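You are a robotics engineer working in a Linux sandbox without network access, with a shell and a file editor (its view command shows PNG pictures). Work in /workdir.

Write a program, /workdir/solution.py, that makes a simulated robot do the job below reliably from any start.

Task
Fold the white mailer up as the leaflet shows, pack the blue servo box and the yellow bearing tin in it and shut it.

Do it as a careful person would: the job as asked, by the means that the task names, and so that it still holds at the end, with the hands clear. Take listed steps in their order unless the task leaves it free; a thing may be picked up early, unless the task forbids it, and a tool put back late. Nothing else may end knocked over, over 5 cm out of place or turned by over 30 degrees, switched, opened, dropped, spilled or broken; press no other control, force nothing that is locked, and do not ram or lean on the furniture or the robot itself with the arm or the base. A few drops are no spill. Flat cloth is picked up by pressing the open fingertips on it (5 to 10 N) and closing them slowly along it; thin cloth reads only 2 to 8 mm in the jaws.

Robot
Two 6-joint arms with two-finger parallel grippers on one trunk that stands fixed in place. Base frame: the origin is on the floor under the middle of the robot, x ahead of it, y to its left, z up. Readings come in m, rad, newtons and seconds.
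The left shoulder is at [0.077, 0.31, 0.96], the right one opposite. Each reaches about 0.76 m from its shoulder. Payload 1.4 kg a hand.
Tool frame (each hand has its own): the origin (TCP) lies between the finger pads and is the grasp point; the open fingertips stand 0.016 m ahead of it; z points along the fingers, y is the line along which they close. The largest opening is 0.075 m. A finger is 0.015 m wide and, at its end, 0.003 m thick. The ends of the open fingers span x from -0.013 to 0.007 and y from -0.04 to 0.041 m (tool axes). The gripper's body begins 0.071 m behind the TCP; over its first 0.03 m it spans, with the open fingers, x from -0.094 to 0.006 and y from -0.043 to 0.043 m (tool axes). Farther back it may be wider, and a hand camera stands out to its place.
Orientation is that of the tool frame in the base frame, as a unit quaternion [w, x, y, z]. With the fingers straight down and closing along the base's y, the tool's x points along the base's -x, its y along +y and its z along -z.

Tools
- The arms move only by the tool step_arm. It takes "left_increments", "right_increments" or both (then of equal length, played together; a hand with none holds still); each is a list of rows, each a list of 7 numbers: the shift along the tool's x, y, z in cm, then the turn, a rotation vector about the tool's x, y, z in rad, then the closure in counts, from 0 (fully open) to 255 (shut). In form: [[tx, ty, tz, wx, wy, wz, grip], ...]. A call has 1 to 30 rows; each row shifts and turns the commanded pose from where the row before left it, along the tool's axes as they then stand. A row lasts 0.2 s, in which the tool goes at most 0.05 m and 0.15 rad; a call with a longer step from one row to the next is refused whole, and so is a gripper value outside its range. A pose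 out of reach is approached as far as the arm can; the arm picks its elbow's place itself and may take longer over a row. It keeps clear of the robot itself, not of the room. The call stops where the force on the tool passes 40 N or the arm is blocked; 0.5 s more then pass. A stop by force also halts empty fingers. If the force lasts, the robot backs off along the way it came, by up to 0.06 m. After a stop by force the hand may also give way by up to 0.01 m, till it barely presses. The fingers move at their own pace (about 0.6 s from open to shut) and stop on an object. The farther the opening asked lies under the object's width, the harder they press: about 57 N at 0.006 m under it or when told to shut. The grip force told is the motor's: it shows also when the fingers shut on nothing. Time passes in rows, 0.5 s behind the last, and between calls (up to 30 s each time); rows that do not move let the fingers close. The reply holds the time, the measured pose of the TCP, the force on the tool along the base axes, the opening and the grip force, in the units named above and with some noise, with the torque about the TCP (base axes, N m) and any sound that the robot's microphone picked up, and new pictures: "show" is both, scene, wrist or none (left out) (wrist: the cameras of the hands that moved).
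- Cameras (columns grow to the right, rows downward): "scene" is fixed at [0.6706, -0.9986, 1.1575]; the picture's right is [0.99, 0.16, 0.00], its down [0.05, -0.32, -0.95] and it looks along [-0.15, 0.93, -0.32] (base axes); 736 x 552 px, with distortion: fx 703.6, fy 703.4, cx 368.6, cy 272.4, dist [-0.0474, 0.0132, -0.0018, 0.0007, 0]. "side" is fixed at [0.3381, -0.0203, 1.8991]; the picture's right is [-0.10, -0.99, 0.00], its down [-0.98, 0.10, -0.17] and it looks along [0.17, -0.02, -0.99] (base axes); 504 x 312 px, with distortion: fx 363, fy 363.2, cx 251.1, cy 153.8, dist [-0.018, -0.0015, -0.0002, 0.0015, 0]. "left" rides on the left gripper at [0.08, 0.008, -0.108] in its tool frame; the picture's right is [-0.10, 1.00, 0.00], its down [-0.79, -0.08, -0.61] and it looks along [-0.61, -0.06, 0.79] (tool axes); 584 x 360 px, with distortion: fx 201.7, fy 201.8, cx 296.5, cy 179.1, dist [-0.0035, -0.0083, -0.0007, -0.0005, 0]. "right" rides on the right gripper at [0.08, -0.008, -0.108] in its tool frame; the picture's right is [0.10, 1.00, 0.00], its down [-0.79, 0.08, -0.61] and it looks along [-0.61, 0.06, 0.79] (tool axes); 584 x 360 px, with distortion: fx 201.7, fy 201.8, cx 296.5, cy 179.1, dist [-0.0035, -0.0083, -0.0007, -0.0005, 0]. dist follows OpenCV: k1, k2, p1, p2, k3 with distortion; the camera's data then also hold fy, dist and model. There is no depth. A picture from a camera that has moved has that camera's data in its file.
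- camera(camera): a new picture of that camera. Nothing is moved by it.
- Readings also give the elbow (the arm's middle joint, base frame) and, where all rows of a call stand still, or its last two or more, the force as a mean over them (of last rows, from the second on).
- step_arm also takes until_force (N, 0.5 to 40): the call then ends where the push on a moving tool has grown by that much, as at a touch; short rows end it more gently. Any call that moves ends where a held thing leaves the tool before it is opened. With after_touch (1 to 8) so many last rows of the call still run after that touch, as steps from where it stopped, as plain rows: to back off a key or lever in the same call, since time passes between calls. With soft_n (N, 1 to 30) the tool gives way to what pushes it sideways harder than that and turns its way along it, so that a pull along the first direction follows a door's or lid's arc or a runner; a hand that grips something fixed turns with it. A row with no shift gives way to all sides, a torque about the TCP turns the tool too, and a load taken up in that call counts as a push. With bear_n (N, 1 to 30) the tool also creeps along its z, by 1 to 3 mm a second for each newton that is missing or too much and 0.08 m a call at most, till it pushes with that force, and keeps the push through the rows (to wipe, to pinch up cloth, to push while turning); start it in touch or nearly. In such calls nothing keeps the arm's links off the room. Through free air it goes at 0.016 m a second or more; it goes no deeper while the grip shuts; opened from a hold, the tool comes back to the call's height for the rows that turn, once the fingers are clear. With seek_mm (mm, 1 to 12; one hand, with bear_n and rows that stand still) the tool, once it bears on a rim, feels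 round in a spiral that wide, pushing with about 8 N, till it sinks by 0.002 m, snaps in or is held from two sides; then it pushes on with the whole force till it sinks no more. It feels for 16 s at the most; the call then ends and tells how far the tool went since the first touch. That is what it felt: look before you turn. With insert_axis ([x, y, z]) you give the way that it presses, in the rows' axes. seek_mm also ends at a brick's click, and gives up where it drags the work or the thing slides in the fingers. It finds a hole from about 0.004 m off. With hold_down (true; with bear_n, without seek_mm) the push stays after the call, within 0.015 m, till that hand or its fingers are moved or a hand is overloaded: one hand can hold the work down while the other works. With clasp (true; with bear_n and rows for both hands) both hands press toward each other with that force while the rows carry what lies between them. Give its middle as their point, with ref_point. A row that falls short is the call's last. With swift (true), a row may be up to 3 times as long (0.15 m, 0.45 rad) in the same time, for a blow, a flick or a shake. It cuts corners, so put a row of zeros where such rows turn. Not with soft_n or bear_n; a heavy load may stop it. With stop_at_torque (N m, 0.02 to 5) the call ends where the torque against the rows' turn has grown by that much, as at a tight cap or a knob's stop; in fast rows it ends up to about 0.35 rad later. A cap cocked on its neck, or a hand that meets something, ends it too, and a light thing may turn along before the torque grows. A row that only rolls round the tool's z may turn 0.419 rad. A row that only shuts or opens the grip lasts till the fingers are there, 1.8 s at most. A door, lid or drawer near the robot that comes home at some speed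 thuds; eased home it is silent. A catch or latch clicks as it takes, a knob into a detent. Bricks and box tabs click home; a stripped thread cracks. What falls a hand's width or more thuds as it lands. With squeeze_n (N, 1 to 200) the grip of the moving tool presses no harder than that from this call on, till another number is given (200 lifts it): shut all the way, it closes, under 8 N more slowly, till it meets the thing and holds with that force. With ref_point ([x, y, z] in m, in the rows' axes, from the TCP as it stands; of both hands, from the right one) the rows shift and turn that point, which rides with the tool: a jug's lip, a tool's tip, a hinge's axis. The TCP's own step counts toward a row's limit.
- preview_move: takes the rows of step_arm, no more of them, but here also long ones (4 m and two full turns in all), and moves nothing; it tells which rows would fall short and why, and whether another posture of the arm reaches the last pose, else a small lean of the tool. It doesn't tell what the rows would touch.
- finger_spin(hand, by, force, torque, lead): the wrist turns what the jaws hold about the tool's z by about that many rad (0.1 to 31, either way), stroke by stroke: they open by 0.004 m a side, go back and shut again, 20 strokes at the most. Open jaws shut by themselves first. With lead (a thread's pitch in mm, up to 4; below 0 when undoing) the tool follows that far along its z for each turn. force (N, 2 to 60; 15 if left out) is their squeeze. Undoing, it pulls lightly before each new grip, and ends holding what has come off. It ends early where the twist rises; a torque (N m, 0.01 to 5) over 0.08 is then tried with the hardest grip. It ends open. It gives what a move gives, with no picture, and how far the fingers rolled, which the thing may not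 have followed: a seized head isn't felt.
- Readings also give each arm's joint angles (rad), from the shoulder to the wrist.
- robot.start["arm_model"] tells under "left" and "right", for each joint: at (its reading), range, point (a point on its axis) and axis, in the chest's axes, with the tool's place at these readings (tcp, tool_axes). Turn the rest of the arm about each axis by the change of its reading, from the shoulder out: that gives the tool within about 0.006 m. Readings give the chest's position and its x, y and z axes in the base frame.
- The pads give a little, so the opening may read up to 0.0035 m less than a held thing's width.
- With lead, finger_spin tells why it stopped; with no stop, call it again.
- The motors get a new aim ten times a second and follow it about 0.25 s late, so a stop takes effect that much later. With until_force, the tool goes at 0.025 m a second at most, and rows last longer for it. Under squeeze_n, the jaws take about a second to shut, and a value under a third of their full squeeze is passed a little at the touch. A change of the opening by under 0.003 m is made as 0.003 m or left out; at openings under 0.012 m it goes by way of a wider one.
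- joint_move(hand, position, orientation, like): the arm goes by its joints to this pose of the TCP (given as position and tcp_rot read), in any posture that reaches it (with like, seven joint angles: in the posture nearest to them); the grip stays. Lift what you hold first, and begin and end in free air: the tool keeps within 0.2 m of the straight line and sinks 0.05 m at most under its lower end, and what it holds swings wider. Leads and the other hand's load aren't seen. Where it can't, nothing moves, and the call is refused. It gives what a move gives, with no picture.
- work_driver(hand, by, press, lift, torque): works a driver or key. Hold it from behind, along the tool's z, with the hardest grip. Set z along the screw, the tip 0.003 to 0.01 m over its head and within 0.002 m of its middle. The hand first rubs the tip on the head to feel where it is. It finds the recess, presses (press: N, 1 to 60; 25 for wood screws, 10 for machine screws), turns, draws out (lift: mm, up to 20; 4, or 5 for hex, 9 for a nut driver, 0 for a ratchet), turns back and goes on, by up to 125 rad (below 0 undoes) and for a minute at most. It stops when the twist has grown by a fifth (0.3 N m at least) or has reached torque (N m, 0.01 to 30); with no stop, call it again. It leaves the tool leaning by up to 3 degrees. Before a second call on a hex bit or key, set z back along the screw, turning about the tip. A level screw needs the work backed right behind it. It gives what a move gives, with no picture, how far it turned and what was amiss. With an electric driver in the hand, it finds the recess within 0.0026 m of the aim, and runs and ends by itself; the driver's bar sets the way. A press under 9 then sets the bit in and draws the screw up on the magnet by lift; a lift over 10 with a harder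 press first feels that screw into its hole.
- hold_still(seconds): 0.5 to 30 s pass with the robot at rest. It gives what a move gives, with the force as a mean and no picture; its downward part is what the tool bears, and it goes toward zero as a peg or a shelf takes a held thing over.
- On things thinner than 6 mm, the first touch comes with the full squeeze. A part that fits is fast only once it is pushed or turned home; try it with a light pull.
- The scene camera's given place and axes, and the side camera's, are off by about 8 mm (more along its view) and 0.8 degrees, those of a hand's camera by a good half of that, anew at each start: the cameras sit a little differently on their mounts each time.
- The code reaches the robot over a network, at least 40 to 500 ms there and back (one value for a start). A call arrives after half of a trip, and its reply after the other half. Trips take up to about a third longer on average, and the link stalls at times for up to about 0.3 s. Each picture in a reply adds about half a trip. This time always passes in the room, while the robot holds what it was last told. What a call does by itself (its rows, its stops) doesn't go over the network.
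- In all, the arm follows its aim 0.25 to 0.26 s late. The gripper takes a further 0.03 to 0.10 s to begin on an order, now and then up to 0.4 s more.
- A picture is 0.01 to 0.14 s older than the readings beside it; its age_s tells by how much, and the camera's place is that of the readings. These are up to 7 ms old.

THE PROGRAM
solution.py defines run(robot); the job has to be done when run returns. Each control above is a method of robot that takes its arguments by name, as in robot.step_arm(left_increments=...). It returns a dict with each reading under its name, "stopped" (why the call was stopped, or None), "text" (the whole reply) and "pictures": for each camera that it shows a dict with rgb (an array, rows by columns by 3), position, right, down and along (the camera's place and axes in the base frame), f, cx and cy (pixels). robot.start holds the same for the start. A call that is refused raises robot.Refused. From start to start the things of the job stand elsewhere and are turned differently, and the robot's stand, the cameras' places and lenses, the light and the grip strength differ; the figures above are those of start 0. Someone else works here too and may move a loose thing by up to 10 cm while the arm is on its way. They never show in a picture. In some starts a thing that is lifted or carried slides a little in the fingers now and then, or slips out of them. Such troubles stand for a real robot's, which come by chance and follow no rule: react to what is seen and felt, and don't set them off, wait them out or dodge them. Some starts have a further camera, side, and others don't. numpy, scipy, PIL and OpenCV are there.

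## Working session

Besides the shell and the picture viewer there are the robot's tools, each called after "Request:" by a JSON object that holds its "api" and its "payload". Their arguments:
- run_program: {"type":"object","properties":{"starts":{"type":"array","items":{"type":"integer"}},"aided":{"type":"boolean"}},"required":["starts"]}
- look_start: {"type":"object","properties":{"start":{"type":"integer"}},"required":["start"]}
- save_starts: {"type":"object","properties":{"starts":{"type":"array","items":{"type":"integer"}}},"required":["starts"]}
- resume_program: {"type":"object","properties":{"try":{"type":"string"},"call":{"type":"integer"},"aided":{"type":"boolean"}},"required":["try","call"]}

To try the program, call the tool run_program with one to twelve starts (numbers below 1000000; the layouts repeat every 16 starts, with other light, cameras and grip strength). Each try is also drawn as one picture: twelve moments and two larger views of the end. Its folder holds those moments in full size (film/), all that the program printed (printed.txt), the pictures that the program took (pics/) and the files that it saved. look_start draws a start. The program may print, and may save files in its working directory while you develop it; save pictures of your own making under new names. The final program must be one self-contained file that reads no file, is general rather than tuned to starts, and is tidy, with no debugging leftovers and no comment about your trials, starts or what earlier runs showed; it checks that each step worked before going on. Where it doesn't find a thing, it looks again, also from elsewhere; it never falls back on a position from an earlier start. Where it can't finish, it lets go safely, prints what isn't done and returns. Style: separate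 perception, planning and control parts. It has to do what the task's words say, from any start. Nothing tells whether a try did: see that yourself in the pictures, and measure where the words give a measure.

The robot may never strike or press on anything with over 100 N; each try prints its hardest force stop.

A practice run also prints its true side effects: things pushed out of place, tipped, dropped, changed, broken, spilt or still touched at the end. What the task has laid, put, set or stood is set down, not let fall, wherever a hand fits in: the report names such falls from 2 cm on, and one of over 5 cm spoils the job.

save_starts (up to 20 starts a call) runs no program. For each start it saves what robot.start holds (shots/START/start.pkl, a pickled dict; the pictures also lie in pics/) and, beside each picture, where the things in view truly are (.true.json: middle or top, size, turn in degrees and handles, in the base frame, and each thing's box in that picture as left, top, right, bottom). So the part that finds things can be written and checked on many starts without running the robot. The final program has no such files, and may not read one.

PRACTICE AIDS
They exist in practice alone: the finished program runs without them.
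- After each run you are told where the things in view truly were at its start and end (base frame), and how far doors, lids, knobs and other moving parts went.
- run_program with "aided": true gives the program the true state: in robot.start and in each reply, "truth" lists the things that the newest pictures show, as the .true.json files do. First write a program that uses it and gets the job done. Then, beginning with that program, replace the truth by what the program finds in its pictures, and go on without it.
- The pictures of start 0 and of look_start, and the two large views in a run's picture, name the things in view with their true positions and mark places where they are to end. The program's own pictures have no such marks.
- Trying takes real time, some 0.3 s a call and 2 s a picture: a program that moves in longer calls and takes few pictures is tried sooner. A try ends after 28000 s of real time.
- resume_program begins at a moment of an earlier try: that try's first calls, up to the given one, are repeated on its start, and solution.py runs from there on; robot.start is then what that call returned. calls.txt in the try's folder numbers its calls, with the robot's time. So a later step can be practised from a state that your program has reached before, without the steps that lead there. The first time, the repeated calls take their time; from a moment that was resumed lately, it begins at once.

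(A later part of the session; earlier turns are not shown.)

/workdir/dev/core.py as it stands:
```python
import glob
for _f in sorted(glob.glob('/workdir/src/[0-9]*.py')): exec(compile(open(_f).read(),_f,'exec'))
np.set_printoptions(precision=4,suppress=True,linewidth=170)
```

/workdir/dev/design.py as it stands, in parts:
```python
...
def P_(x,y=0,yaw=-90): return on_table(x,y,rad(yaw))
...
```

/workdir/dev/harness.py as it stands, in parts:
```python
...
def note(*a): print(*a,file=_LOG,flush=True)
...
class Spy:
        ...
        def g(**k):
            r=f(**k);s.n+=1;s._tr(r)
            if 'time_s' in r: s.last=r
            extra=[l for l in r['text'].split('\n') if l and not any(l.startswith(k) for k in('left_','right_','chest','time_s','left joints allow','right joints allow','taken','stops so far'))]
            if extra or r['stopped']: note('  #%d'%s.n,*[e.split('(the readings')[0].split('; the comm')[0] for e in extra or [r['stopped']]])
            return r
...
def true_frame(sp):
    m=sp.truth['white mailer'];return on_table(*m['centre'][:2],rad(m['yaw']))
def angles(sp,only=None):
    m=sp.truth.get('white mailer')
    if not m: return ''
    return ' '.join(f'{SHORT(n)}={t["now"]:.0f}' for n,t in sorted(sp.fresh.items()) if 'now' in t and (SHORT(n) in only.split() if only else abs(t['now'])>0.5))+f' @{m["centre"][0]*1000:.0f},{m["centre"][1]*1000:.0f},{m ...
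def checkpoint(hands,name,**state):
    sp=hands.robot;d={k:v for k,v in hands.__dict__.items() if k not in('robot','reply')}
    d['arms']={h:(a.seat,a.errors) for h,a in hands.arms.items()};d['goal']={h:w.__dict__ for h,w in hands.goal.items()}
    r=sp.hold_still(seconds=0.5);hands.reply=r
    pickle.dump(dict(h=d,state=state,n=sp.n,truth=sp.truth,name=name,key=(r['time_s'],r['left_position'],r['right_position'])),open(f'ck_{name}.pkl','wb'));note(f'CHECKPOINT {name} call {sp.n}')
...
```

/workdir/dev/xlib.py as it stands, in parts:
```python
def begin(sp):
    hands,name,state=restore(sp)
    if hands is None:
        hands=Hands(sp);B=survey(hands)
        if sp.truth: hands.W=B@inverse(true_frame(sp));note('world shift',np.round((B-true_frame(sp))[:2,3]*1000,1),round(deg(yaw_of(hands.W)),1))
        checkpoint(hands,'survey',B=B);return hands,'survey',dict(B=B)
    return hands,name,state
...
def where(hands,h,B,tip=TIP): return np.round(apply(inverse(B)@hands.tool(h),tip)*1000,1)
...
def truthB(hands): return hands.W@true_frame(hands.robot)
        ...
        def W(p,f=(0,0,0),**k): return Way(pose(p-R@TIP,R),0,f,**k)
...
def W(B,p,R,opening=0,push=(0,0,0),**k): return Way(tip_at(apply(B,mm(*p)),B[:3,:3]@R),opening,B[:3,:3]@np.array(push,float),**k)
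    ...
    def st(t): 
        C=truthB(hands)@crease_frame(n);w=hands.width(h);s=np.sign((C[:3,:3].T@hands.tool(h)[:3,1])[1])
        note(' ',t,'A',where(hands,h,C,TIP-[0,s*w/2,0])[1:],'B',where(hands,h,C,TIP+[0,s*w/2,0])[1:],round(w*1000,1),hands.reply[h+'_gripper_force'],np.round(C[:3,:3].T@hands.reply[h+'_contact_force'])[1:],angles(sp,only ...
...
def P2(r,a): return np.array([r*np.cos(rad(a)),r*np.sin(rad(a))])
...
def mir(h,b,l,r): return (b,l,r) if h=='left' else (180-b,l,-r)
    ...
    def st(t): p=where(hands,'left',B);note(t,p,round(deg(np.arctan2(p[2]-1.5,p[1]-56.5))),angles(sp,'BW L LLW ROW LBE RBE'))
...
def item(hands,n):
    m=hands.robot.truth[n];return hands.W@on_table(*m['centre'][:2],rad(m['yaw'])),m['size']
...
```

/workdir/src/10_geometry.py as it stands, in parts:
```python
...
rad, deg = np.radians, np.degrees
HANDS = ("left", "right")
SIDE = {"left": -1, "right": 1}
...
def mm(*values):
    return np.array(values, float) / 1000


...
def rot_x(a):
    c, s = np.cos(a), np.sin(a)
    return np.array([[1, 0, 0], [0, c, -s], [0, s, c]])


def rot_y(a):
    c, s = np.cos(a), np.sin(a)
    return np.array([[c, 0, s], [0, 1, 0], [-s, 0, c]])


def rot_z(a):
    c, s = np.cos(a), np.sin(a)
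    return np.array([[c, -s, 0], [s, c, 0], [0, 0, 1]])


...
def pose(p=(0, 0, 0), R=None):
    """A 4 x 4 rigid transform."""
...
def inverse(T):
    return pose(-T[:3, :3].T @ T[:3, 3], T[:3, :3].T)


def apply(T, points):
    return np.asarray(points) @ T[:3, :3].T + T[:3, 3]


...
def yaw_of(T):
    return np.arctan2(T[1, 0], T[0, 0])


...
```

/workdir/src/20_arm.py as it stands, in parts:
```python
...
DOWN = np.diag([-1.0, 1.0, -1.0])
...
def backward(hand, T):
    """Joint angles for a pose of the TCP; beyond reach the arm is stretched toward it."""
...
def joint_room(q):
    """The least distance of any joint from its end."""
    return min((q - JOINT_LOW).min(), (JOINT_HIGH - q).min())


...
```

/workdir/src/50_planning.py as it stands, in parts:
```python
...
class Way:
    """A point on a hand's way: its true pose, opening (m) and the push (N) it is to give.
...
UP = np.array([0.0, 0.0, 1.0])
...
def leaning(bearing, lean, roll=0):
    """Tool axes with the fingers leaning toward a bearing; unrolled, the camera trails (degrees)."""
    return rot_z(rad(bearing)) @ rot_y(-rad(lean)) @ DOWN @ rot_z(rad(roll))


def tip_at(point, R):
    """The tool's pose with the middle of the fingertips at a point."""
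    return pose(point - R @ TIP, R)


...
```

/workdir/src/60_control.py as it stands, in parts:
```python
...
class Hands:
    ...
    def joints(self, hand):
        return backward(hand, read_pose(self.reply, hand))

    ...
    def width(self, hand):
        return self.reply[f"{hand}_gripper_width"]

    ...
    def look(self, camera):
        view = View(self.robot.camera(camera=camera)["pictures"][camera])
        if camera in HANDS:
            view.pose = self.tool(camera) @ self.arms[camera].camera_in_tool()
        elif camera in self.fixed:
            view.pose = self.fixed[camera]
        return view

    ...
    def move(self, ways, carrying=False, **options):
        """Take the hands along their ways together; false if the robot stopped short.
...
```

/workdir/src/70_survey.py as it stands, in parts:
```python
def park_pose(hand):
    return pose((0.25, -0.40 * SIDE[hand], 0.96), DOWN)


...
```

```bash
cd /workdir; cat >> dev/xlib.py <<'E'
def pack(hands,h,n,x,wd,lean=30,y=-6):
    sp=hands.robot;I,size=item(hands,n);s=SIDE[h]
    def G(T,R,z,g,f=0,back=0,**k): return Way(tip_at(T[:3,3]+UP*z/1000-R[:,2]*back/1000,R),g/1000,(0,0,-f),**k)
    yaw=deg(yaw_of(I))
    Rs=[leaning(yaw+a,lean) for a in((0,180) if 'box' in n else range(0,360,15))]
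    R=max(Rs,key=lambda R:joint_room(hands.arms[h].joints(G(I,R,60,0).tool)))
    I=pose(I[:3,3]+R[:,2]*[1,1,0]*.008)
    hands.move({h:[G(I,R,110,75),G(I,R,45,75),G(I,R,7,75,step=.01,rest=1)]},squeeze_n=20)
    hands.move({h:G(I,R,7,0,rest=5)});note('grip',hands.width(h),hands.reply[h+'_gripper_force'],where(hands,h,I))
    B=truthB(hands);T=B@pose(mm(x,y+4,3));R2=B[:3,:3]@leaning(90,lean);F=B@pose(mm(x,-45,3));F0=B@pose(mm(s*190,-45,3))
    hands.move({h:[G(I,R,30,0,step=.012),G(I,R,90,0),G(F0,R2,90,0),G(F,R2,85,0),G(T,R2,7,0,back=70,step=.02),G(T,R2,7,0,back=20,step=.015),G(T,R2,7,0,2,step=.006,rest=1)]},carrying=True);note('down',hands.width(h),where(hands,h,B),hands.reply[h+'_contact_force'],angles(sp,'L FW BW'))
    hands.move({h:[G(T,R2,7,wd+8,rest=3),G(T,R2,10,wd+8,back=75,step=.015),G(F,R2,95,wd+8),G(F0,R2,100,wd+8)]});m=sp.truth[n];note(apply(inverse(true_frame(sp)),m['centre']),m['yaw'],m['tilt'],angles(sp,'L FW BW'))
def lidframe(B,lid=0): return B@pose(mm(0,56.5,60.5),rot_x(rad(lid)))
def J(Lf,h,x,y,g,z=60,lean=60,**k):
    "back face of the front finger at y"
    return W(Lf,(SIDE[h]*(87.3+x),y+g/2,z),leaning(*mir(h,0,lean,180)),g/1000,**{'step':.012,**k})
def lid_log(hands,h,Lf): return lambda t:note(t,where(hands,h,Lf).round(),round(hands.width(h)*1000),round(hands.reply[h+'_gripper_force']),angles(hands.robot,'L LLW RLW TF'))
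def grip_lid(hands,h,B):
    Lf=lidframe(B);hands.move({h:[J(Lf,h,110,-22,44,step=.03),J(Lf,h,-25,-22,44,step=.015),J(Lf,h,-25,0,0,rest=4)]},squeeze_n=200);lid_log(hands,h,Lf)('lid grip')
def off_lid(hands,h,B):
    Lf=lidframe(B);hands.move({h:[J(Lf,h,-25,-30,44,rest=2),J(Lf,h,40,-30,44,step=.02),J(Lf,h,100,-20,44,step=.03)]});lid_log(hands,h,Lf)('off lid')
def wing(hands,h,B,depth=42):
    Lf=lidframe(B);st=lid_log(hands,h,Lf);K=lambda *a,**k:J(Lf,h,*a,**k)
    hands.move({h:[K(100,22,16,step=.03),K(34,22,16)]},squeeze_n=15);st('behind')
    hands.move({h:[K(34,0,20),K(28,-20,34),K(12,-32,44)]});st('half')
    hands.move({h:[K(-10,-36,48),K(-28,-30,42)]});st('in')
    hands.move({h:[K(-depth,-20,30),K(-depth,-3,0,rest=6)]});st('shut')
def wedge(B,h,lid,tuck,r=28,extra=0,x=58,side=60,f=0,lean=-33,s=82,**k):
    Lf=lidframe(B,lid);apex=np.array([0,109.8]);d=P2(1,90+tuck);Q=apex+r*d+P2(1.5,tuck)
    R=rot_x(rad(lean))@rot_y(rad(side*SIDE[h]))@rot_z(np.pi*(h=='right'))@DOWN
    u=P2(1,lean);g=max((1.5-Q[0])/u[0],16)+extra
    return W(Lf,(SIDE[h]*x,*(Q+u*g/2)),R,g/1000,(0,-f,0),**{'step':.012,**k})
E
cat > dev/x.py <<'E'
def main(sp):
    hands,name,S=begin(sp);L='left';R='right';B=truthB(hands)
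    if name=='sides':
        hands.move({h:[Way(pose(mm(-60,-100*SIDE[h],30))@hands.goal[h].tool),park_pose(h)] for h in HANDS});note(angles(sp,'L'))
        pack(hands,L,'blue servo box',-33,46);hands.move({L:park_pose(L)})
        pack(hands,R,'yellow bearing tin',32,49)
        checkpoint(hands,'packed')
    B=truthB(hands)
    hands.move({h:W(B,(200*SIDE[h],0,140),leaning(*mir(h,0,40,-90))) for h in HANDS})
    grip_lid(hands,L,B);wing(hands,R,B);off_lid(hands,L,B);wing(hands,L,B);off_lid(hands,R,B);hands.look('scene')
    checkpoint(hands,'wings')
E
cat > dev/d9.py <<'E'
from design import *
exec(open('xlib.py').read())
B=P_(.41)
for h in HANDS:
    for w in (W(B,(200*SIDE[h],0,140),leaning(*mir(h,0,40,-90))),J(lidframe(B),h,100,22,16),J(lidframe(B),h,-40,0,0),wedge(B,h,0,-20),wedge(B,h,0,113),wedge(B,h,70,113),W(B,(190*SIDE[h],-45,90),leaning(90,30))): print(h,deg(backward(h,w.tool)).round(),round(w.opening*1000))
E
cd dev; python3 d9.py
```

```text
left [-2. 32. 92. 58. 50. -3.] 0
left [-9. 56. 76. 62. 31. 73.] 16
left [ 10.  44. 102.  18.  32. 110.] 0
left [ 12.  73.  14. 105.  25. -66.] 16
left [ 13.  56.  55.  78.  25. -64.] 33
left [ 24.  23. 153. -54.  48. -64.] 33
left [ 24.   4. 136.  12. 102.  21.] 0
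right [-2. 32. 92. 58. 50. -3.] 0
right [-9. 56. 76. 62. 31. 73.] 16
right [ 10.  44. 102.  18.  32. 110.] 0
right [ 12.  73.  14. 105.  25. -66.] 16
right [ 13.  56.  55.  78.  25. -64.] 33
right [ 24.  23. 153. -54.  48. -64.] 33
right [ 24.   4. 136.  12. 102.  21.] 0
```

```bash
cd /workdir/dev; cat > d9.py <<'E'
from design import *
exec(open('xlib.py').read())
h='right'
for x in(.41,.43):
  B=P_(x)
  for side in(50,60):
    for lean,t in((0,-20),(-10,-20),(-15,50),(-25,90),(-33,113)): w=wedge(B,h,0,t,side=side,lean=lean);print(x,side,lean,t,deg(backward(h,w.tool)).round(),round(w.opening*1000))
E
python3 d9.py; cd ..; dev/mk dev/x.py
```

```text
0.41 50 0 -20 [ 17.  34.  74.  52.  43. -64.] 16
0.41 50 -10 -20 [ 16.  45.  57.  69.  40. -65.] 16
0.41 50 -15 50 [ 17.  42.  64.  68.  39. -64.] 23
0.41 50 -25 90 [ 16.  53.  52.  80.  36. -65.] 33
0.41 50 -33 113 [ 15.  66.  33.  95.  34. -66.] 33
0.41 60 0 -20 [ 14.  33.  82.  42.  33. -63.] 16
0.41 60 -10 -20 [ 13.  41.  69.  57.  30. -63.] 16
0.41 60 -15 50 [ 14.  38.  76.  57.  29. -62.] 23
0.41 60 -25 90 [ 13.  47.  67.  67.  27. -63.] 33
0.41 60 -33 113 [ 13.  56.  55.  78.  25. -64.] 33
0.43 50 0 -20 [ 16.  40.  65.  56.  43. -65.] 16
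0.43 50 -10 -20 [ 15.  52.  44.  75.  40. -66.] 16
0.43 50 -15 50 [ 16.  48.  54.  74.  39. -65.] 23
0.43 50 -25 90 [ 15.  61.  36.  89.  36. -66.] 33
0.43 50 -33 113 [ 15.  76.  14. 105.  34. -67.] 33
0.43 60 0 -20 [ 13.  37.  74.  46.  33. -65.] 16
0.43 60 -10 -20 [ 13.  47.  59.  62.  30. -64.] 16
0.43 60 -15 50 [ 13.  43.  67.  61.  29. -63.] 23
0.43 60 -25 90 [ 13.  53.  56.  73.  27. -64.] 33
0.43 60 -33 113 [ 12.  64.  40.  87.  25. -65.] 33
```

Request:
{"api": "resume_program", "payload": {"try": "068_start2", "call": 241, "aided": true}}

```text
start 2: the program ran to its end; ended at 672 s after 25 calls; force stops 0; side effects: parcel lid is still touched; parcel right dust is still touched; picture: runs/071_start2/film.png
truly, at the start (base frame, m): white mailer middle [0.41, 0.05, 0.741], turned -77.0 degrees; blue servo box middle [0.467, 0.336, 0.75], turned -33.0 degrees; white mailer inside top [0.414, 0.051, 0.743], turned -77.0 degrees; yellow bearing tin middle [0.488, -0.346, 0.748], turned 44.0 degrees; white mailer right front ear middle [0.354, -0.086, 0.741], turned to -0.0 degrees (shut 90.0, open 0.0); white mailer right outer wall middle [0.438, -0.075, 0.741], turned to -0.0 degrees (shut 90.0, open 0.0); white mailer right wall top middle [0.445, -0.107, 0.741], turned to 0.0 degrees (shut 90.0, open 0.0); white mailer right inner wall middle [0.453, -0.138, 0.741], turned to 0.0 degrees (shut 90.0, open 0.0); white mailer front wall middle [0.326, 0.031, 0.741], turned to 0.0 degrees (shut 90.0, open 0.0); white mailer right back ear middle [0.519, -0.048, 0.741], turned to 0.0 degrees (shut 90.0, open 0.0); white mailer back wall middle [0.494, 0.069, 0.741], turned to -0.0 degrees (shut 90.0, open 0.0); white mailer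 left front ear middle [0.301, 0.148, 0.741], turned to -0.0 degrees (shut 90.0, open 0.0); white mailer left outer wall middle [0.381, 0.175, 0.741], turned to -0.0 degrees (shut 90.0, open 0.0); white mailer right lid wing middle [0.601, -0.018, 0.741], turned to 0.0 degrees (shut 90.0, open 0.0); white mailer left inner wall middle [0.367, 0.238, 0.741], turned to 0.0 degrees (shut 90.0, open 0.0); white mailer left wall top middle [0.374, 0.207, 0.741], turned to 0.0 degrees (shut 90.0, open 0.0)
truly, at the end (base frame, m): white mailer middle [0.435, -0.134, 0.743], turned -90.0 degrees; blue servo box middle [0.417, -0.092, 0.754], turned 1.0 degrees; white mailer inside top [0.439, -0.134, 0.745], turned -90.0 degrees; yellow bearing tin middle [0.418, -0.16, 0.753], turned 2.0 degrees; white mailer right lid wing middle [0.471, -0.21, 0.859], turned to 112.2 degrees (shut 90.0, open 0.0); white mailer right wall top middle [0.435, -0.228, 0.804], turned to 87.0 degrees (shut 90.0, open 0.0); white mailer lid middle [0.491, -0.131, 0.857], turned to 1.0 degrees (shut 90.0, open 0.0); white mailer right inner wall middle [0.435, -0.225, 0.775], turned to 92.3 degrees (shut 90.0, open 0.0); white mailer right outer wall middle [0.435, -0.232, 0.775], turned to 89.5 degrees (shut 90.0, open 0.0); white mailer left lid wing middle [0.469, -0.046, 0.856], turned to 94.9 degrees (shut 90.0, open 0.0); white mailer tuck flap middle [0.49, -0.13, 0.938], turned to 0.2 degrees (shut 90.0, open 0.0); white mailer left wall top middle [0.434, -0.037, 0.801], turned to 83.2 degrees (shut 90.0, open 0.0); white mailer back wall middle [0.491, -0.133, 0.773], turned to 89.7 degrees (shut 90.0, open 0.0); white mailer left back ear middle [0.466, -0.038, 0.77], turned to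 89.5 degrees (shut 90.0, open 0.0); white mailer left outer wall middle [0.434, -0.035, 0.771], turned to 89.6 degrees (shut 90.0, open 0.0); white mailer left inner wall middle [0.434, -0.042, 0.772], turned to 96.0 degrees (shut 90.0, open 0.0)
truly, parts that move: white mailer right front ear turns from 90 (shut) to 0 (open) degrees: -0 at the start, -0 to 89.5 on the way, 89.5 at the end; white mailer right outer wall turns from 90 (shut) to 0 (open) degrees: -0 at the start, -0 to 89.5 on the way, 89.5 at the end; white mailer right wall top turns from 90 (shut) to 0 (open) degrees: 0 at the start, 0 to 87 on the way, 87 at the end; white mailer right inner wall turns from 90 (shut) to 0 (open) degrees: 0 at the start, 0 to 92.3 on the way, 92.3 at the end; white mailer front wall turns from 90 (shut) to 0 (open) degrees: 0 at the start, 0 to 91 on the way, 91 at the end; white mailer right back ear turns from 90 (shut) to 0 (open) degrees: 0 at the start, 0 to 0 on the way, 0 at the end; white mailer back wall turns from 90 (shut) to 0 (open) degrees: -0 at the start, -0 to 90 on the way, 89.7 at the end; white mailer left front ear turns from 90 (shut) to 0 (open) degrees: -0 at the start, -0 to 89.5 on the way, 89.5 at the end
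```

```bash
cd /workdir; dev/lg
```

```text
resumed /workdir/runs/068_start2/ck_sides.pkl 0.0003
 @409,-6,-90
grip 0.0455 15.7 [-4.1 1.1 3.5]
down 0.0455 [-31.1 2.4 21.2] [-3.7, 2.0, 7.1] BW=89 FW=91 L=-1 @422,-9,-93
[-0.0335 -0.0162 0.013 ] -1.0 0 BW=89 FW=90 L=-1 @419,-8,-92
grip 0.048 16.0 [-0.1 1.4 3.6]
down 0.048 [31.3 -6.2 8.2] [-2.9, -1.6, 5.1] BW=89 FW=91 L=-1 @419,-7,-92
[0.0345 -0.0128 0.011 ] 1.0 0 BW=89 FW=91 L=-1 @419,-7,-92
CHECKPOINT packed call 252
lid grip [-63. -3. 54.] 2 54 LLW=2 L=-0 RLW=0 TF=0 @416,-7,-92
behind [120. 28. 56.] 16 0 LLW=2 L=-1 RLW=0 TF=0 @415,-7,-92
half [110. -1. 56.] 44 0 LLW=3 L=-1 RLW=34 TF=0 @409,-5,-94
in [60. -13. 55.] 42 0 LLW=3 L=-1 RLW=134 TF=0 @413,-4,-93
shut [46. -6. 54.] 8 20 LLW=3 L=-1 RLW=172 TF=0 @415,-5,-92
off lid [-189. -0. 57.] 44 0 LLW=7 L=-1 RLW=172 TF=0 @416,-3,-94
behind [-122. 28. 53.] 17 0 LLW=7 L=-1 RLW=172 TF=0 @416,-3,-94
half [-108. -6. 55.] 44 0 LLW=60 L=-1 RLW=172 TF=0 @413,-4,-93
in [-64. -14. 53.] 42 0 LLW=130 L=-2 RLW=172 TF=0 @415,-5,-94
shut [-49. -2. 55.] 11 0 LLW=170 L=-2 RLW=172 TF=0 @416,-4,-94
off lid [192. -0. 57.] 48 17 LLW=95 L=1 RLW=112 TF=0 @435,-134,-90 tilt 1
CHECKPOINT wings call 266
calls 266 real 63
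```

```bash
cd /workdir; python3 - <<'E'
s=open('dev/xlib.py').read()
s=s.replace("G(F,R2,85,0),G(T,R2,7,0,back=70,step=.02),G(T,R2,7,0,back=20,step=.015),G(T,R2,7,0,2,step=.006,rest=1)]","G(F,R2,85,0),G(T,R2,80,0,step=.02),G(T,R2,25,0,step=.015),G(T,R2,7,0,2,step=.006,rest=1)]")
s=s.replace("T=B@pose(mm(x,y+4,3));R2=B[:3,:3]@leaning(90,lean)","T=B@pose(mm(x,y+6,3));R2=B[:3,:3]@leaning(90,lean)")
s+='''
def off_wing(hands,h,B):
    Lf=lidframe(B);hands.move({h:[J(Lf,h,-42,-30,36),J(Lf,h,-30,-62,75,rest=1),J(Lf,h,30,-62,75,step=.02),J(Lf,h,100,-50,75,step=.03)]});lid_log(hands,h,Lf)('off wing')
'''
open('dev/xlib.py','w').write(s)
E
cat > dev/x.py <<'E'
def main(sp):
    hands,name,S=begin(sp);L='left';R='right';B=truthB(hands)
    if name=='sides':
        hands.move({h:[Way(pose(mm(-60,-100*SIDE[h],30))@hands.goal[h].tool),park_pose(h)] for h in HANDS});note(angles(sp,'L'))
        pack(hands,L,'blue servo box',-33,46);hands.move({L:park_pose(L)})
        pack(hands,R,'yellow bearing tin',32,49)
        B=truthB(hands)
        hands.move({h:W(B,(200*SIDE[h],0,140),leaning(*mir(h,0,40,-90))) for h in HANDS})
        grip_lid(hands,L,B);wing(hands,R,B);off_lid(hands,L,B);wing(hands,L,B);off_wing(hands,R,B)
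        checkpoint(hands,'wings')
    B=truthB(hands);st=lid_log(hands,R,B)
    V=lambda *a,**k:wedge(B,R,*a,**k)
    hands.move({R:[W(B,(200,30,170),leaning(*mir(R,0,40,-90))),V(0,-25,x=150,lean=-5,step=.03),V(0,-25,lean=-5)]},squeeze_n=8);st('behind')
    for t,l in((10,-10),(45,-15),(80,-22),(100,-28)):
        hands.move({R:V(0,t,extra=7,lean=l)});st(t)
    hands.move({R:V(0,113,lean=-28,rest=2)});st(113)
    off_wing(hands,L,B);st('alone')
    checkpoint(hands,'wedge')
    for a in(12,25,40,52,60,68):
        hands.move({R:V(a,113,lean=-28,f=1)});st(a)
    hands.look('scene')
    checkpoint(hands,'entered')
E
dev/mk dev/x.py
```

```text
(no output)
```

Request:
{"api": "resume_program", "payload": {"try": "068_start2", "call": 241, "aided": true}}

```text
start 2: the program ran to its end; ended at 697 s after 40 calls; force stops 0; side effects: parcel lid is still touched; picture: runs/072_start2/film.png
truly, at the start (base frame, m): white mailer middle [0.41, 0.05, 0.741], turned -77.0 degrees; blue servo box middle [0.467, 0.336, 0.75], turned -33.0 degrees; white mailer inside top [0.414, 0.051, 0.743], turned -77.0 degrees; yellow bearing tin middle [0.488, -0.346, 0.748], turned 44.0 degrees; white mailer right front ear middle [0.354, -0.086, 0.741], turned to -0.0 degrees (shut 90.0, open 0.0); white mailer right outer wall middle [0.438, -0.075, 0.741], turned to -0.0 degrees (shut 90.0, open 0.0); white mailer right wall top middle [0.445, -0.107, 0.741], turned to 0.0 degrees (shut 90.0, open 0.0); white mailer right inner wall middle [0.453, -0.138, 0.741], turned to 0.0 degrees (shut 90.0, open 0.0); white mailer front wall middle [0.326, 0.031, 0.741], turned to 0.0 degrees (shut 90.0, open 0.0); white mailer right back ear middle [0.519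, -0.048, 0.741], turned to 0.0 degrees (shut 90.0, open 0.0); white mailer back wall middle [0.494, 0.069, 0.741], turned to -0.0 degrees (shut 90.0, open 0.0); white mailer left front ear middle [0.301, 0.148, 0.741], turned to -0.0 degrees (shut 90.0, open 0.0); white mailer left outer wall middle [0.381, 0.175, 0.741], turned to -0.0 degrees (shut 90.0, open 0.0); white mailer right lid wing middle [0.601, -0.018, 0.741], turned to 0.0 degrees (shut 90.0, open 0.0); white mailer left inner wall middle [0.367, 0.238, 0.741], turned to 0.0 degrees (shut 90.0, open 0.0); white mailer left wall top middle [0.374, 0.207, 0.741], turned to 0.0 degrees (shut 90.0, open 0.0)
truly, at the end (base frame, m): white mailer middle [0.331, 0.021, 0.741], turned -131.0 degrees; blue servo box middle [0.347, 0.06, 0.753], turned -40.0 degrees; white mailer inside top [0.334, 0.018, 0.743], turned -131.0 degrees; yellow bearing tin middle [0.296, 0.0, 0.751], turned -40.0 degrees; white mailer right lid wing middle [0.3, -0.062, 0.855], turned to 102.5 degrees (shut 90.0, open 0.0); white mailer lid middle [0.37, -0.014, 0.855], turned to 1.6 degrees (shut 90.0, open 0.0); white mailer back wall middle [0.373, -0.016, 0.771], turned to 91.3 degrees (shut 90.0, open 0.0); white mailer right back ear middle [0.291, -0.071, 0.769], turned to 89.5 degrees (shut 90.0, open 0.0); white mailer right wall top middle [0.268, -0.051, 0.801], turned to 87.0 degrees (shut 90.0, open 0.0); white mailer right inner wall middle [0.271, -0.048, 0.772], turned to 92.3 degrees (shut 90.0, open 0.0); white mailer right outer wall middle [0.266, -0.053, 0.771], turned to 89.5 degrees (shut 90.0, open 0.0); white mailer tuck flap middle [0.367, -0.011, 0.936], turned to 1.2 degrees (shut 90.0, open 0.0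); white mailer left wall top middle [0.393, 0.092, 0.801], turned to 83.2 degrees (shut 90.0, open 0.0); white mailer left lid wing middle [0.408, 0.062, 0.855], turned to 103.0 degrees (shut 90.0, open 0.0); white mailer left outer wall middle [0.396, 0.095, 0.771], turned to 89.6 degrees (shut 90.0, open 0.0); white mailer left front ear middle [0.369, 0.113, 0.77], turned to 89.5 degrees (shut 90.0, open 0.0)
truly, parts that move: white mailer right front ear turns from 90 (shut) to 0 (open) degrees: -0 at the start, -0 to 89.5 on the way, 89.5 at the end; white mailer right outer wall turns from 90 (shut) to 0 (open) degrees: -0 at the start, -0 to 89.5 on the way, 89.5 at the end; white mailer right wall top turns from 90 (shut) to 0 (open) degrees: 0 at the start, 0 to 87 on the way, 87 at the end; white mailer right inner wall turns from 90 (shut) to 0 (open) degrees: 0 at the start, 0 to 92.4 on the way, 92.3 at the end; white mailer front wall turns from 90 (shut) to 0 (open) degrees: 0 at the start, 0 to 89.5 on the way, 89.5 at the end; white mailer right back ear turns from 90 (shut) to 0 (open) degrees: 0 at the start, 0 to 89.5 on the way, 89.5 at the end; white mailer back wall turns from 90 (shut) to 0 (open) degrees: -0 at the start, -0 to 91.3 on the way, 91.3 at the end; white mailer left front ear turns from 90 (shut) to 0 (open) degrees: -0 at the start, -0 to 89.5 on the way, 89.5 at the end
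```

```bash
cd /workdir; dev/lg
```

```text
resumed /workdir/runs/068_start2/ck_sides.pkl 0.0003
 @409,-6,-90
grip 0.0457 16.1 [-3.7 0.9 3.4]
down 0.0457 [-39.3 -7.5 8.4] [-1.9, 1.4, 5.2] BW=89 FW=89 L=-1 @411,-7,-90
[-0.04 -0.011 0.013] 1.0 0 BW=89 FW=89 L=-1 @411,-7,-90
grip 0.048 16.3 [-0.2 0.9 3.5]
down 0.048 [34.5 -8.9 6.8] [-0.9, -0.4, 6.3] BW=89 FW=89 L=-1 @411,-7,-90
[0.035 -0.015 0.011] 0.0 0 BW=89 FW=89 L=-1 @412,-6,-90
lid grip [-63. -4. 56.] 2 53 LLW=2 L=-1 RLW=0 TF=0 @406,-6,-90
behind [120. 28. 56.] 16 0 LLW=2 L=-1 RLW=0 TF=0 @406,-6,-90
half [111. 0. 57.] 44 0 LLW=3 L=-1 RLW=25 TF=0 @400,-5,-92
in [60. -13. 55.] 42 1 LLW=2 L=-1 RLW=133 TF=0 @406,-2,-90
shut [45. -6. 54.] 8 24 LLW=3 L=-1 RLW=172 TF=0 @407,-3,-90
off lid [-189. -2. 58.] 44 0 LLW=8 L=-1 RLW=172 TF=0 @409,-1,-92
behind [-122. 28. 54.] 17 0 LLW=8 L=-1 RLW=172 TF=0 @409,-1,-92
half [-108. -6. 56.] 44 0 LLW=64 L=-1 RLW=172 TF=0 @406,-1,-91
in [-65. -13. 56.] 42 0 LLW=131 L=-2 RLW=172 TF=0 @409,-2,-92
shut [-48. -2. 56.] 9 16 LLW=172 L=-2 RLW=172 TF=0 @410,-2,-92
off wing [188. -15. 55.] 75 0 LLW=172 L=-1 RLW=103 TF=0 @413,-4,-89
CHECKPOINT wings call 264
behind [59. 77. 190.] 17 0 LLW=172 L=-1 RLW=103 TF=0 @413,-5,-89
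10 [60. 70. 190.] 23 0 LLW=172 L=1 RLW=103 TF=2 @411,-5,-90
45 [60. 64. 187.] 28 0 LLW=172 L=2 RLW=103 TF=3 @409,-4,-92
80 [57. 63. 179.] 38 0 LLW=172 L=3 RLW=103 TF=3 @409,-4,-92
100 [57. 64. 172.] 40 0 LLW=172 L=3 RLW=103 TF=3 @408,-4,-92
113 [57. 61. 166.] 31 0 LLW=172 L=2 RLW=103 TF=2 @408,-5,-92
off wing [-192. -14. 59.] 75 0 LLW=103 L=3 RLW=103 TF=1 @401,-6,-96
alone [56. 50. 163.] 31 0 LLW=103 L=3 RLW=103 TF=1 @401,-6,-96
CHECKPOINT wedge call 273
12 [57. 19. 147.] 31 0 LLW=103 L=4 RLW=103 TF=1 @379,-3,-106
25 [58. 1. 137.] 31 0 LLW=103 L=3 RLW=103 TF=1 @365,0,-112
40 [59. -23. 118.] 31 0 LLW=103 L=6 RLW=103 TF=1 @344,5,-123
52 [60. -34. 101.] 31 0 LLW=103 L=3 RLW=103 TF=1 @335,14,-128
60 [61. -39. 86.] 31 0 LLW=103 L=2 RLW=102 TF=1 @333,18,-130
68 [61. -43. 71.] 31 0 LLW=103 L=2 RLW=102 TF=1 @331,21,-131
CHECKPOINT entered call 281
calls 281 real 87
```

```bash
cd /workdir; python3 - <<'E'
s=open('dev/xlib.py').read()
s=s.replace("def wedge(B,h,lid,tuck,r=28,extra=0,x=58,side=60,f=0,lean=-33,s=82,**k):","def wedge(B,h,lid,tuck,r=28,extra=0,x=58,side=60,f=0,lean=-33,ft=0,**k):")
s=s.replace("R,g/1000,(0,-f,0),**{'step':.012,**k})","R,g/1000,np.r_[0,[-f,0]-P2(ft,tuck)],**{'step':.012,**k})")
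open('dev/xlib.py','w').write(s)
s=open('dev/x.py').read()
a=s.index("    hands.move({R:[W(B,(200,30,170)")
s=s[:a]+'''    def hold(f): g=hands.goal[L];return Way(g.tool,0,f)
    hands.move({R:[W(B,(200,30,170),leaning(*mir(R,0,40,-90))),V(0,-20,r=40,x=150,lean=-5,step=.03),V(0,-20,r=40,lean=-5,x=52)]},squeeze_n=8);st('behind')
    for t,l,r,f in((10,-10,40,3.5),(45,-15,40,3.5),(80,-22,37,3.5),(100,-28,33,3.5)):
        w=V(0,t,r=r,x=52,extra=7,lean=l,ft=f);hands.move({R:w,L:hold(-w.push*[1,1,0])});st(t)
    hands.move({R:V(0,113,r=31,x=52,lean=-28,rest=2),L:hold((0,0,0))});st(113)
    off_wing(hands,L,B);st('alone')
    checkpoint(hands,'wedge')
    for a in(12,25,40,52,60,68):
        hands.move({R:V(a,113,r=31,x=52,lean=-28,f=1)});st(a)
    hands.look('scene')
    checkpoint(hands,'entered')
'''
open('dev/x.py','w').write(s)
E
dev/mk dev/x.py
```

```text
(no output)
```

Request:
{"api": "resume_program", "payload": {"try": "072_start2", "call": 264, "aided": true}}

```text
start 2: the program ran to its end; ended at 697 s after 17 calls; force stops 0; side effects: parcel lid is still touched; picture: runs/073_start2/film.png
truly, at the start (base frame, m): white mailer middle [0.41, 0.05, 0.741], turned -77.0 degrees; blue servo box middle [0.467, 0.336, 0.75], turned -33.0 degrees; white mailer inside top [0.414, 0.051, 0.743], turned -77.0 degrees; yellow bearing tin middle [0.488, -0.346, 0.748], turned 44.0 degrees; white mailer right front ear middle [0.354, -0.086, 0.741], turned to -0.0 degrees (shut 90.0, open 0.0); white mailer right outer wall middle [0.438, -0.075, 0.741], turned to -0.0 degrees (shut 90.0, open 0.0); white mailer right wall top middle [0.445, -0.107, 0.741], turned to 0.0 degrees (shut 90.0, open 0.0); white mailer right inner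 wall middle [0.453, -0.138, 0.741], turned to 0.0 degrees (shut 90.0, open 0.0); white mailer front wall middle [0.326, 0.031, 0.741], turned to 0.0 degrees (shut 90.0, open 0.0); white mailer right back ear middle [0.519, -0.048, 0.741], turned to 0.0 degrees (shut 90.0, open 0.0); white mailer back wall middle [0.494, 0.069, 0.741], turned to -0.0 degrees (shut 90.0, open 0.0); white mailer left front ear middle [0.301, 0.148, 0.741], turned to -0.0 degrees (shut 90.0, open 0.0); white mailer left outer wall middle [0.381, 0.175, 0.741], turned to -0.0 degrees (shut 90.0, open 0.0); white mailer right lid wing middle [0.601, -0.018, 0.741], turned to 0.0 degrees (shut 90.0, open 0.0); white mailer left inner wall middle [0.367, 0.238, 0.741], turned to 0.0 degrees (shut 90.0, open 0.0); white mailer left wall top middle [0.374, 0.207, 0.741], turned to 0.0 degrees (shut 90.0, open 0.0)
truly, at the end (base frame, m): white mailer middle [0.307, 0.017, 0.742], turned -143.0 degrees; blue servo box middle [0.329, 0.053, 0.753], turned -52.0 degrees; white mailer inside top [0.309, 0.014, 0.743], turned -143.0 degrees; yellow bearing tin middle [0.268, 0.005, 0.751], turned -51.0 degrees; white mailer lid middle [0.337, -0.024, 0.855], turned to 2.6 degrees (shut 90.0, open 0.0); white mailer back wall middle [0.34, -0.028, 0.771], turned to 91.3 degrees (shut 90.0, open 0.0); white mailer right lid wing middle [0.259, -0.056, 0.855], turned to 102.5 degrees (shut 90.0, open 0.0); white mailer left lid wing middle [0.391, 0.042, 0.855], turned to 103.1 degrees (shut 90.0, open 0.0); white mailer right back ear middle [0.249, -0.065, 0.769], turned to 89.5 degrees (shut 90.0, open 0.0); white mailer tuck flap middle [0.334, -0.019, 0.936], turned to 1.3 degrees (shut 90.0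, open 0.0); white mailer right wall top middle [0.23, -0.04, 0.801], turned to 87.0 degrees (shut 90.0, open 0.0); white mailer right inner wall middle [0.233, -0.038, 0.772], turned to 92.3 degrees (shut 90.0, open 0.0); white mailer right outer wall middle [0.228, -0.042, 0.771], turned to 89.5 degrees (shut 90.0, open 0.0); white mailer left wall top middle [0.383, 0.074, 0.801], turned to 83.2 degrees (shut 90.0, open 0.0); white mailer left inner wall middle [0.38, 0.072, 0.772], turned to 96.0 degrees (shut 90.0, open 0.0); white mailer left outer wall middle [0.386, 0.076, 0.771], turned to 89.6 degrees (shut 90.0, open 0.0)
truly, parts that move: white mailer right front ear turns from 90 (shut) to 0 (open) degrees: -0 at the start, -0 to 89.5 on the way, 89.5 at the end; white mailer right outer wall turns from 90 (shut) to 0 (open) degrees: -0 at the start, -0 to 89.5 on the way, 89.5 at the end; white mailer right wall top turns from 90 (shut) to 0 (open) degrees: 0 at the start, 0 to 87 on the way, 87 at the end; white mailer right inner wall turns from 90 (shut) to 0 (open) degrees: 0 at the start, 0 to 92.4 on the way, 92.3 at the end; white mailer front wall turns from 90 (shut) to 0 (open) degrees: 0 at the start, 0 to 89.5 on the way, 89.5 at the end; white mailer right back ear turns from 90 (shut) to 0 (open) degrees: 0 at the start, 0 to 89.5 on the way, 89.5 at the end; white mailer back wall turns from 90 (shut) to 0 (open) degrees: -0 at the start, -0 to 91.3 on the way, 91.3 at the end; white mailer left front ear turns from 90 (shut) to 0 (open) degrees: -0 at the start, -0 to 89.5 on the way, 89.5 at the end
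```

```bash
cd /workdir; dev/lg
```

```text
resumed /workdir/runs/072_start2/ck_wings.pkl 0.0002
behind [51. 78. 202.] 17 0 LLW=172 L=-1 RLW=103 TF=0 @413,-5,-89
10 [53. 59. 203.] 23 0 LLW=172 L=3 RLW=103 TF=6 @414,-5,-92 tilt 1
45 [53. 53. 196.] 36 0 LLW=172 L=7 RLW=103 TF=10 @414,-5,-93
80 [51. 58. 178.] 47 0 LLW=172 L=8 RLW=103 TF=6 @414,-5,-93
100 [51. 61. 164.] 47 0 LLW=172 L=7 RLW=103 TF=2 @412,-5,-92
113 [51. 59. 162.] 34 0 LLW=172 L=5 RLW=103 TF=1 @411,-6,-92
off wing [-191. -14. 58.] 75 0 LLW=103 L=4 RLW=103 TF=1 @399,-6,-97
alone [51. 47. 157.] 34 0 LLW=103 L=4 RLW=103 TF=1 @399,-6,-97
CHECKPOINT wedge call 273
12 [51. 17. 144.] 34 0 LLW=103 L=3 RLW=103 TF=1 @374,-1,-107
25 [51. 0. 135.] 34 0 LLW=103 L=4 RLW=103 TF=1 @361,2,-112
40 [53. -20. 116.] 34 0 LLW=103 L=5 RLW=103 TF=2 @338,5,-124
52 [54. -33. 96.] 34 0 LLW=103 L=3 RLW=103 TF=2 @319,11,-135
60 [54. -38. 83.] 34 0 LLW=103 L=3 RLW=102 TF=1 @311,15,-140
68 [54. -41. 71.] 34 0 LLW=103 L=3 RLW=102 TF=1 @307,17,-143
CHECKPOINT entered call 281
calls 281 real 31
```

```bash
cd /workdir; cat >> dev/xlib.py <<'E'
def tuck(hands,h,B,top=105):
    Lf=lidframe(B);st=lid_log(hands,h,Lf)
    def T(t,x,g,r=14,**k): return W(Lf@pose(mm(0,0,109.8),rot_x(rad(t))),(SIDE[h]*x,0,r),leaning(*mir(h,0,60,0)),g/1000,**{'step':.015,**k})
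    hands.move({h:[T(0,190,40,r=40,step=.03),T(0,110,40,r=30,step=.02),T(0,52,40),T(0,52,0,rest=4)]},squeeze_n=200);st('tuck grip')
    for t in(30,60,85,top): hands.move({h:T(t,52,0)});st(t)
    hands.move({h:[T(top-25,52,0),T(65,52,30,rest=2),T(60,120,30,r=40,step=.02),T(30,180,30,r=40,step=.03)]});st('off')
def wing(hands,h,B,depth=42):
    Lf=lidframe(B);st=lid_log(hands,h,Lf);K=lambda *a,**k:J(Lf,h,*a,**k)
    hands.move({h:[K(100,22,16,step=.03),K(38,22,16)]},squeeze_n=12);st('behind')
    hands.move({h:[K(38,0,20,push=(0,-2,0)),K(30,-18,34,push=(0,-2,0)),K(12,-32,44,push=(-1.5*SIDE[h],-1,0))]});st('half')
    hands.move({h:[K(-10,-36,48),K(-28,-30,42)]});st('in')
    hands.move({h:[K(-depth,-20,30),K(-depth,-3,0,rest=6)]});st('shut')
def wedge(B,h,lid,tuck,r=28,extra=0,x=58,side=60,f=0,lean=-33,P=0,**k):
    Lf=lidframe(B,lid);apex=np.array([0,109.8]);d=P2(1,90+tuck);Q=apex+r*d+P2(1.5,tuck)
    R=rot_x(rad(lean))@rot_y(rad(side*SIDE[h]))@rot_z(np.pi*(h=='right'))@DOWN
    u=P2(1,lean);g=max((1.5-Q[0])/u[0],16)+extra
    w=W(Lf,(SIDE[h]*x,*(Q+u*g/2)),R,g/1000,(0,-f,0),**{'step':.012,**k});w.push=w.push-P*UP;return w
E
cat > dev/x.py <<'E'
def main(sp):
    hands,name,S=begin(sp);L='left';R='right';B=truthB(hands)
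    if name=='sides':
        hands.move({h:[Way(pose(mm(-60,-100*SIDE[h],30))@hands.goal[h].tool),park_pose(h)] for h in HANDS});note(angles(sp,'L'))
        pack(hands,L,'blue servo box',-33,46,y=-2);hands.move({L:park_pose(L)})
        pack(hands,R,'yellow bearing tin',32,49,y=-2)
        checkpoint(hands,'packed');name='packed'
    if name=='packed':
        B=truthB(hands)
        hands.move({h:W(B,(200*SIDE[h],0,140),leaning(*mir(h,0,40,-90))) for h in HANDS})
        grip_lid(hands,L,B);tuck(hands,R,B);hands.move({R:W(B,(200,20,150),leaning(*mir(R,0,45,-90)))})
        wing(hands,R,B);off_lid(hands,L,B);wing(hands,L,B);off_wing(hands,R,B);off_wing(hands,L,B)
        checkpoint(hands,'wings')
    B=truthB(hands);st=lid_log(hands,R,B)
    V=lambda *a,**k:wedge(B,R,*a,**{'r':31,'x':52,'lean':-28,**k})
    hands.move({R:[W(B,(200,30,170),leaning(*mir(R,0,40,-90))),V(0,35,x=150,lean=-15,extra=20,step=.03),V(0,35,lean=-15,extra=20)]},squeeze_n=10);st('over')
    for t,P in((65,1),(90,3),(110,5)):
        hands.move({R:V(0,t,extra=6 if t<110 else 0,P=P)});st(t)
    checkpoint(hands,'wedge')
    for a,P,f in((8,7,1.5),(16,5,1),(28,3,.5),(40,2,.3),(52,1.5,0),(60,1.3,0),(68,1.3,0)):
        hands.move({R:V(a,113,f=f,P=P)});st(a)
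    hands.look('scene')
    checkpoint(hands,'entered')
E
dev/mk dev/x.py; cat > dev/d9.py <<'E'
from design import *
exec(open('xlib.py').read())
h='right'
for x in(.39,.43):
  Lf=lidframe(P_(x))
  for t in(0,60,105): w=W(Lf@pose(mm(0,0,109.8),rot_x(rad(t))),(52,0,14),leaning(*mir(h,0,60,0)));print(x,t,deg(backward(h,w.tool)).round())
E
cd dev; python3 d9.py
```

```text
0.39 0 [ 16.  25.  97.  32.  34. -60.]
0.39 60 [ 23.  13. 148. -52.  51. -75.]
0.39 105 [  24.   55.  147. -122.   54.  -98.]
0.43 0 [ 15.  34.  84.  39.  33. -62.]
0.43 60 [ 20.  19. 139. -48.  49. -77.]
0.43 105 [  21.   55.  139. -113.   51.  -97.]
```

Request:
{"api": "resume_program", "payload": {"try": "068_start2", "call": 241, "aided": true}}

```text
start 2: the program ran to its end; ended at 658 s after 16 calls; force stops 0; side effects: parcel lid is still touched; parcel flap is still touched; parcel left dust is still touched; picture: runs/074_start2/film.png
truly, at the start (base frame, m): white mailer middle [0.41, 0.05, 0.741], turned -77.0 degrees; blue servo box middle [0.467, 0.336, 0.75], turned -33.0 degrees; white mailer inside top [0.414, 0.051, 0.743], turned -77.0 degrees; yellow bearing tin middle [0.488, -0.346, 0.748], turned 44.0 degrees; white mailer right front ear middle [0.354, -0.086, 0.741], turned to -0.0 degrees (shut 90.0, open 0.0); white mailer right outer wall middle [0.438, -0.075, 0.741], turned to -0.0 degrees (shut 90.0, open 0.0); white mailer right wall top middle [0.445, -0.107, 0.741], turned to 0.0 degrees (shut 90.0, open 0.0); white mailer right inner wall middle [0.453, -0.138, 0.741], turned to 0.0 degrees (shut 90.0, open 0.0); white mailer front wall middle [0.326, 0.031, 0.741], turned to 0.0 degrees (shut 90.0, open 0.0); white mailer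 right back ear middle [0.519, -0.048, 0.741], turned to 0.0 degrees (shut 90.0, open 0.0); white mailer back wall middle [0.494, 0.069, 0.741], turned to -0.0 degrees (shut 90.0, open 0.0); white mailer left front ear middle [0.301, 0.148, 0.741], turned to -0.0 degrees (shut 90.0, open 0.0); white mailer left outer wall middle [0.381, 0.175, 0.741], turned to -0.0 degrees (shut 90.0, open 0.0); white mailer right lid wing middle [0.601, -0.018, 0.741], turned to 0.0 degrees (shut 90.0, open 0.0); white mailer left inner wall middle [0.367, 0.238, 0.741], turned to 0.0 degrees (shut 90.0, open 0.0); white mailer left wall top middle [0.374, 0.207, 0.741], turned to 0.0 degrees (shut 90.0, open 0.0)
truly, at the end (base frame, m): white mailer middle [0.405, -0.007, 0.742], turned -91.0 degrees; blue servo box middle [0.401, 0.03, 0.753], turned -1.0 degrees; white mailer inside top [0.409, -0.007, 0.743], turned -91.0 degrees; yellow bearing tin middle [0.397, -0.039, 0.751], turned 0.0 degrees; white mailer left lid wing middle [0.461, 0.1, 0.856], turned to 2.3 degrees (shut 90.0, open 0.0); white mailer tuck flap middle [0.437, -0.008, 0.924], turned to 57.7 degrees (shut 90.0, open 0.0); white mailer right lid wing middle [0.458, -0.117, 0.856], turned to 0.0 degrees (shut 90.0, open 0.0); white mailer lid middle [0.46, -0.008, 0.856], turned to 1.2 degrees (shut 90.0, open 0.0); white mailer left wall top middle [0.406, 0.088, 0.801], turned to 83.2 degrees (shut 90.0, open 0.0); white mailer left back ear middle [0.438, 0.087, 0.77], turned to 89.5 degrees (shut 90.0, open 0.0); white mailer left inner wall middle [0.406, 0.084, 0.773], turned to 96.1 degrees (shut 90.0, open 0.0); white mailer left outer wall middle [0.406, 0.091, 0.771], turned to 89.6 degrees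 (shut 90.0, open 0.0); white mailer back wall middle [0.461, -0.008, 0.771], turned to 90.0 degrees (shut 90.0, open 0.0); white mailer right wall top middle [0.403, -0.103, 0.801], turned to 87.0 degrees (shut 90.0, open 0.0); white mailer left front ear middle [0.374, 0.088, 0.77], turned to 89.5 degrees (shut 90.0, open 0.0); white mailer right inner wall middle [0.403, -0.099, 0.772], turned to 92.3 degrees (shut 90.0, open 0.0)
truly, parts that move: white mailer right front ear turns from 90 (shut) to 0 (open) degrees: -0 at the start, -0 to 89.5 on the way, 89.5 at the end; white mailer right outer wall turns from 90 (shut) to 0 (open) degrees: -0 at the start, -0 to 89.5 on the way, 89.5 at the end; white mailer right wall top turns from 90 (shut) to 0 (open) degrees: 0 at the start, 0 to 87 on the way, 87 at the end; white mailer right inner wall turns from 90 (shut) to 0 (open) degrees: 0 at the start, 0 to 92.4 on the way, 92.3 at the end; white mailer front wall turns from 90 (shut) to 0 (open) degrees: 0 at the start, 0 to 89.4 on the way, 89.4 at the end; white mailer right back ear turns from 90 (shut) to 0 (open) degrees: 0 at the start, 0 to 0 on the way, 0 at the end; white mailer back wall turns from 90 (shut) to 0 (open) degrees: -0 at the start, -0 to 90 on the way, 90 at the end; white mailer left front ear turns from 90 (shut) to 0 (open) degrees: -0 at the start, -0 to 89.5 on the way, 89.5 at the end
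```

```bash
cd /workdir; dev/lg
```

```text
resumed /workdir/runs/068_start2/ck_sides.pkl 0.0003
 @409,-6,-90
grip 0.0455 16.1 [-3.6 2.6 3.4]
down 0.0455 [-37.6 -3.3 8.2] [-1.8, 1.4, 4.3] BW=89 FW=89 L=-1 @409,-6,-90
[-0.038 -0.004 0.013] 0.0 0 BW=89 FW=89 L=-1 @409,-6,-90
grip 0.048 16.3 [-1.2 2.1 3.7]
down 0.048 [34.4 -3.8 7.2] [-2.4, -2.7, 6.0] BW=89 FW=89 L=-1 @409,-6,-90
[0.032 -0.006 0.011] 1.0 0 BW=89 FW=89 L=-1 @409,-6,-90
CHECKPOINT packed call 252
lid grip [-63. -2. 56.] 2 54 LLW=2 L=-0 RLW=0 TF=0 @406,-6,-90
tuck grip [51. -2. 117.] 2 54 LLW=2 L=-0 RLW=0 TF=0 @405,-6,-90
30 [52. -9. 118.] 2 54 LLW=2 L=1 RLW=0 TF=27 @405,-7,-91
60 [52. -12. 115.] 2 54 LLW=2 L=1 RLW=0 TF=58 @405,-7,-91
Traceback (most recent call last):
 File "solution.py", line 933, in run
 try: main(sp)
 ~~~~^^^^
 File "solution.py", line 1307, in main
 grip_lid(hands,L,B);tuck(hands,R,B);hands.move({R:W(B,(200,20,150),leaning(*mir(R,0,45,-90)))})
 ~~~~^^^^^^^^^^^
 File "solution.py", line 1284, in tuck
 for t in(30,60,85,top): hands.move({h:T(t,52,0)});st(t)
 ~~~~~~~~~~^^^^^^^^^^^^^^^
 File "solution.py", line 779, in move
 raise Unfinished(f"the {hand} hand cannot reach {np.round(point.tool[:3, 3], 3)}")
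<run_path>.Unfinished: the right hand cannot reach [0.43 -0.077 0.914]

calls 257 real 43
```

```bash
cd /workdir; python3 - <<'E'
s=open('dev/xlib.py').read()
s=s.replace("def tuck(hands,h,B,top=105)","def tuck(hands,h,B,top=75)").replace("for t in(30,60,85,top): hands.move({h:T(t,52,0)});st(t)","hands.move({h:[T(t,52,0) for t in(25,50,top)]});st(top)")
s=s.replace("[T(top-25,52,0),T(65,52,30,rest=2),T(60,120,30,r=40,step=.02),T(30,180,30,r=40,step=.03)]","[T(45,52,0),T(42,52,30,rest=2),T(42,120,30,r=40,step=.02),T(30,180,30,r=40,step=.03)]")
open('dev/xlib.py','w').write(s)
s=open('dev/x.py').read()
s=s.replace(";off_wing(hands,L,B)\n","\n").replace("V(0,35,","V(0,20,")
s=s.replace("""    for t,P in((65,1),(90,3),(110,5)):
        hands.move({R:V(0,t,extra=6 if t<110 else 0,P=P)});st(t)
""","""    for t,P,f in((45,1,1),(70,3,1),(90,4,0),(110,5,0)):
        hands.move({R:V(0,t,extra=6 if t<110 else 0,P=P,f=f)});st(t)
    off_wing(hands,L,B);st('alone')
""")
open('dev/x.py','w').write(s)
E
dev/mk dev/x.py
```

```text
(no output)
```

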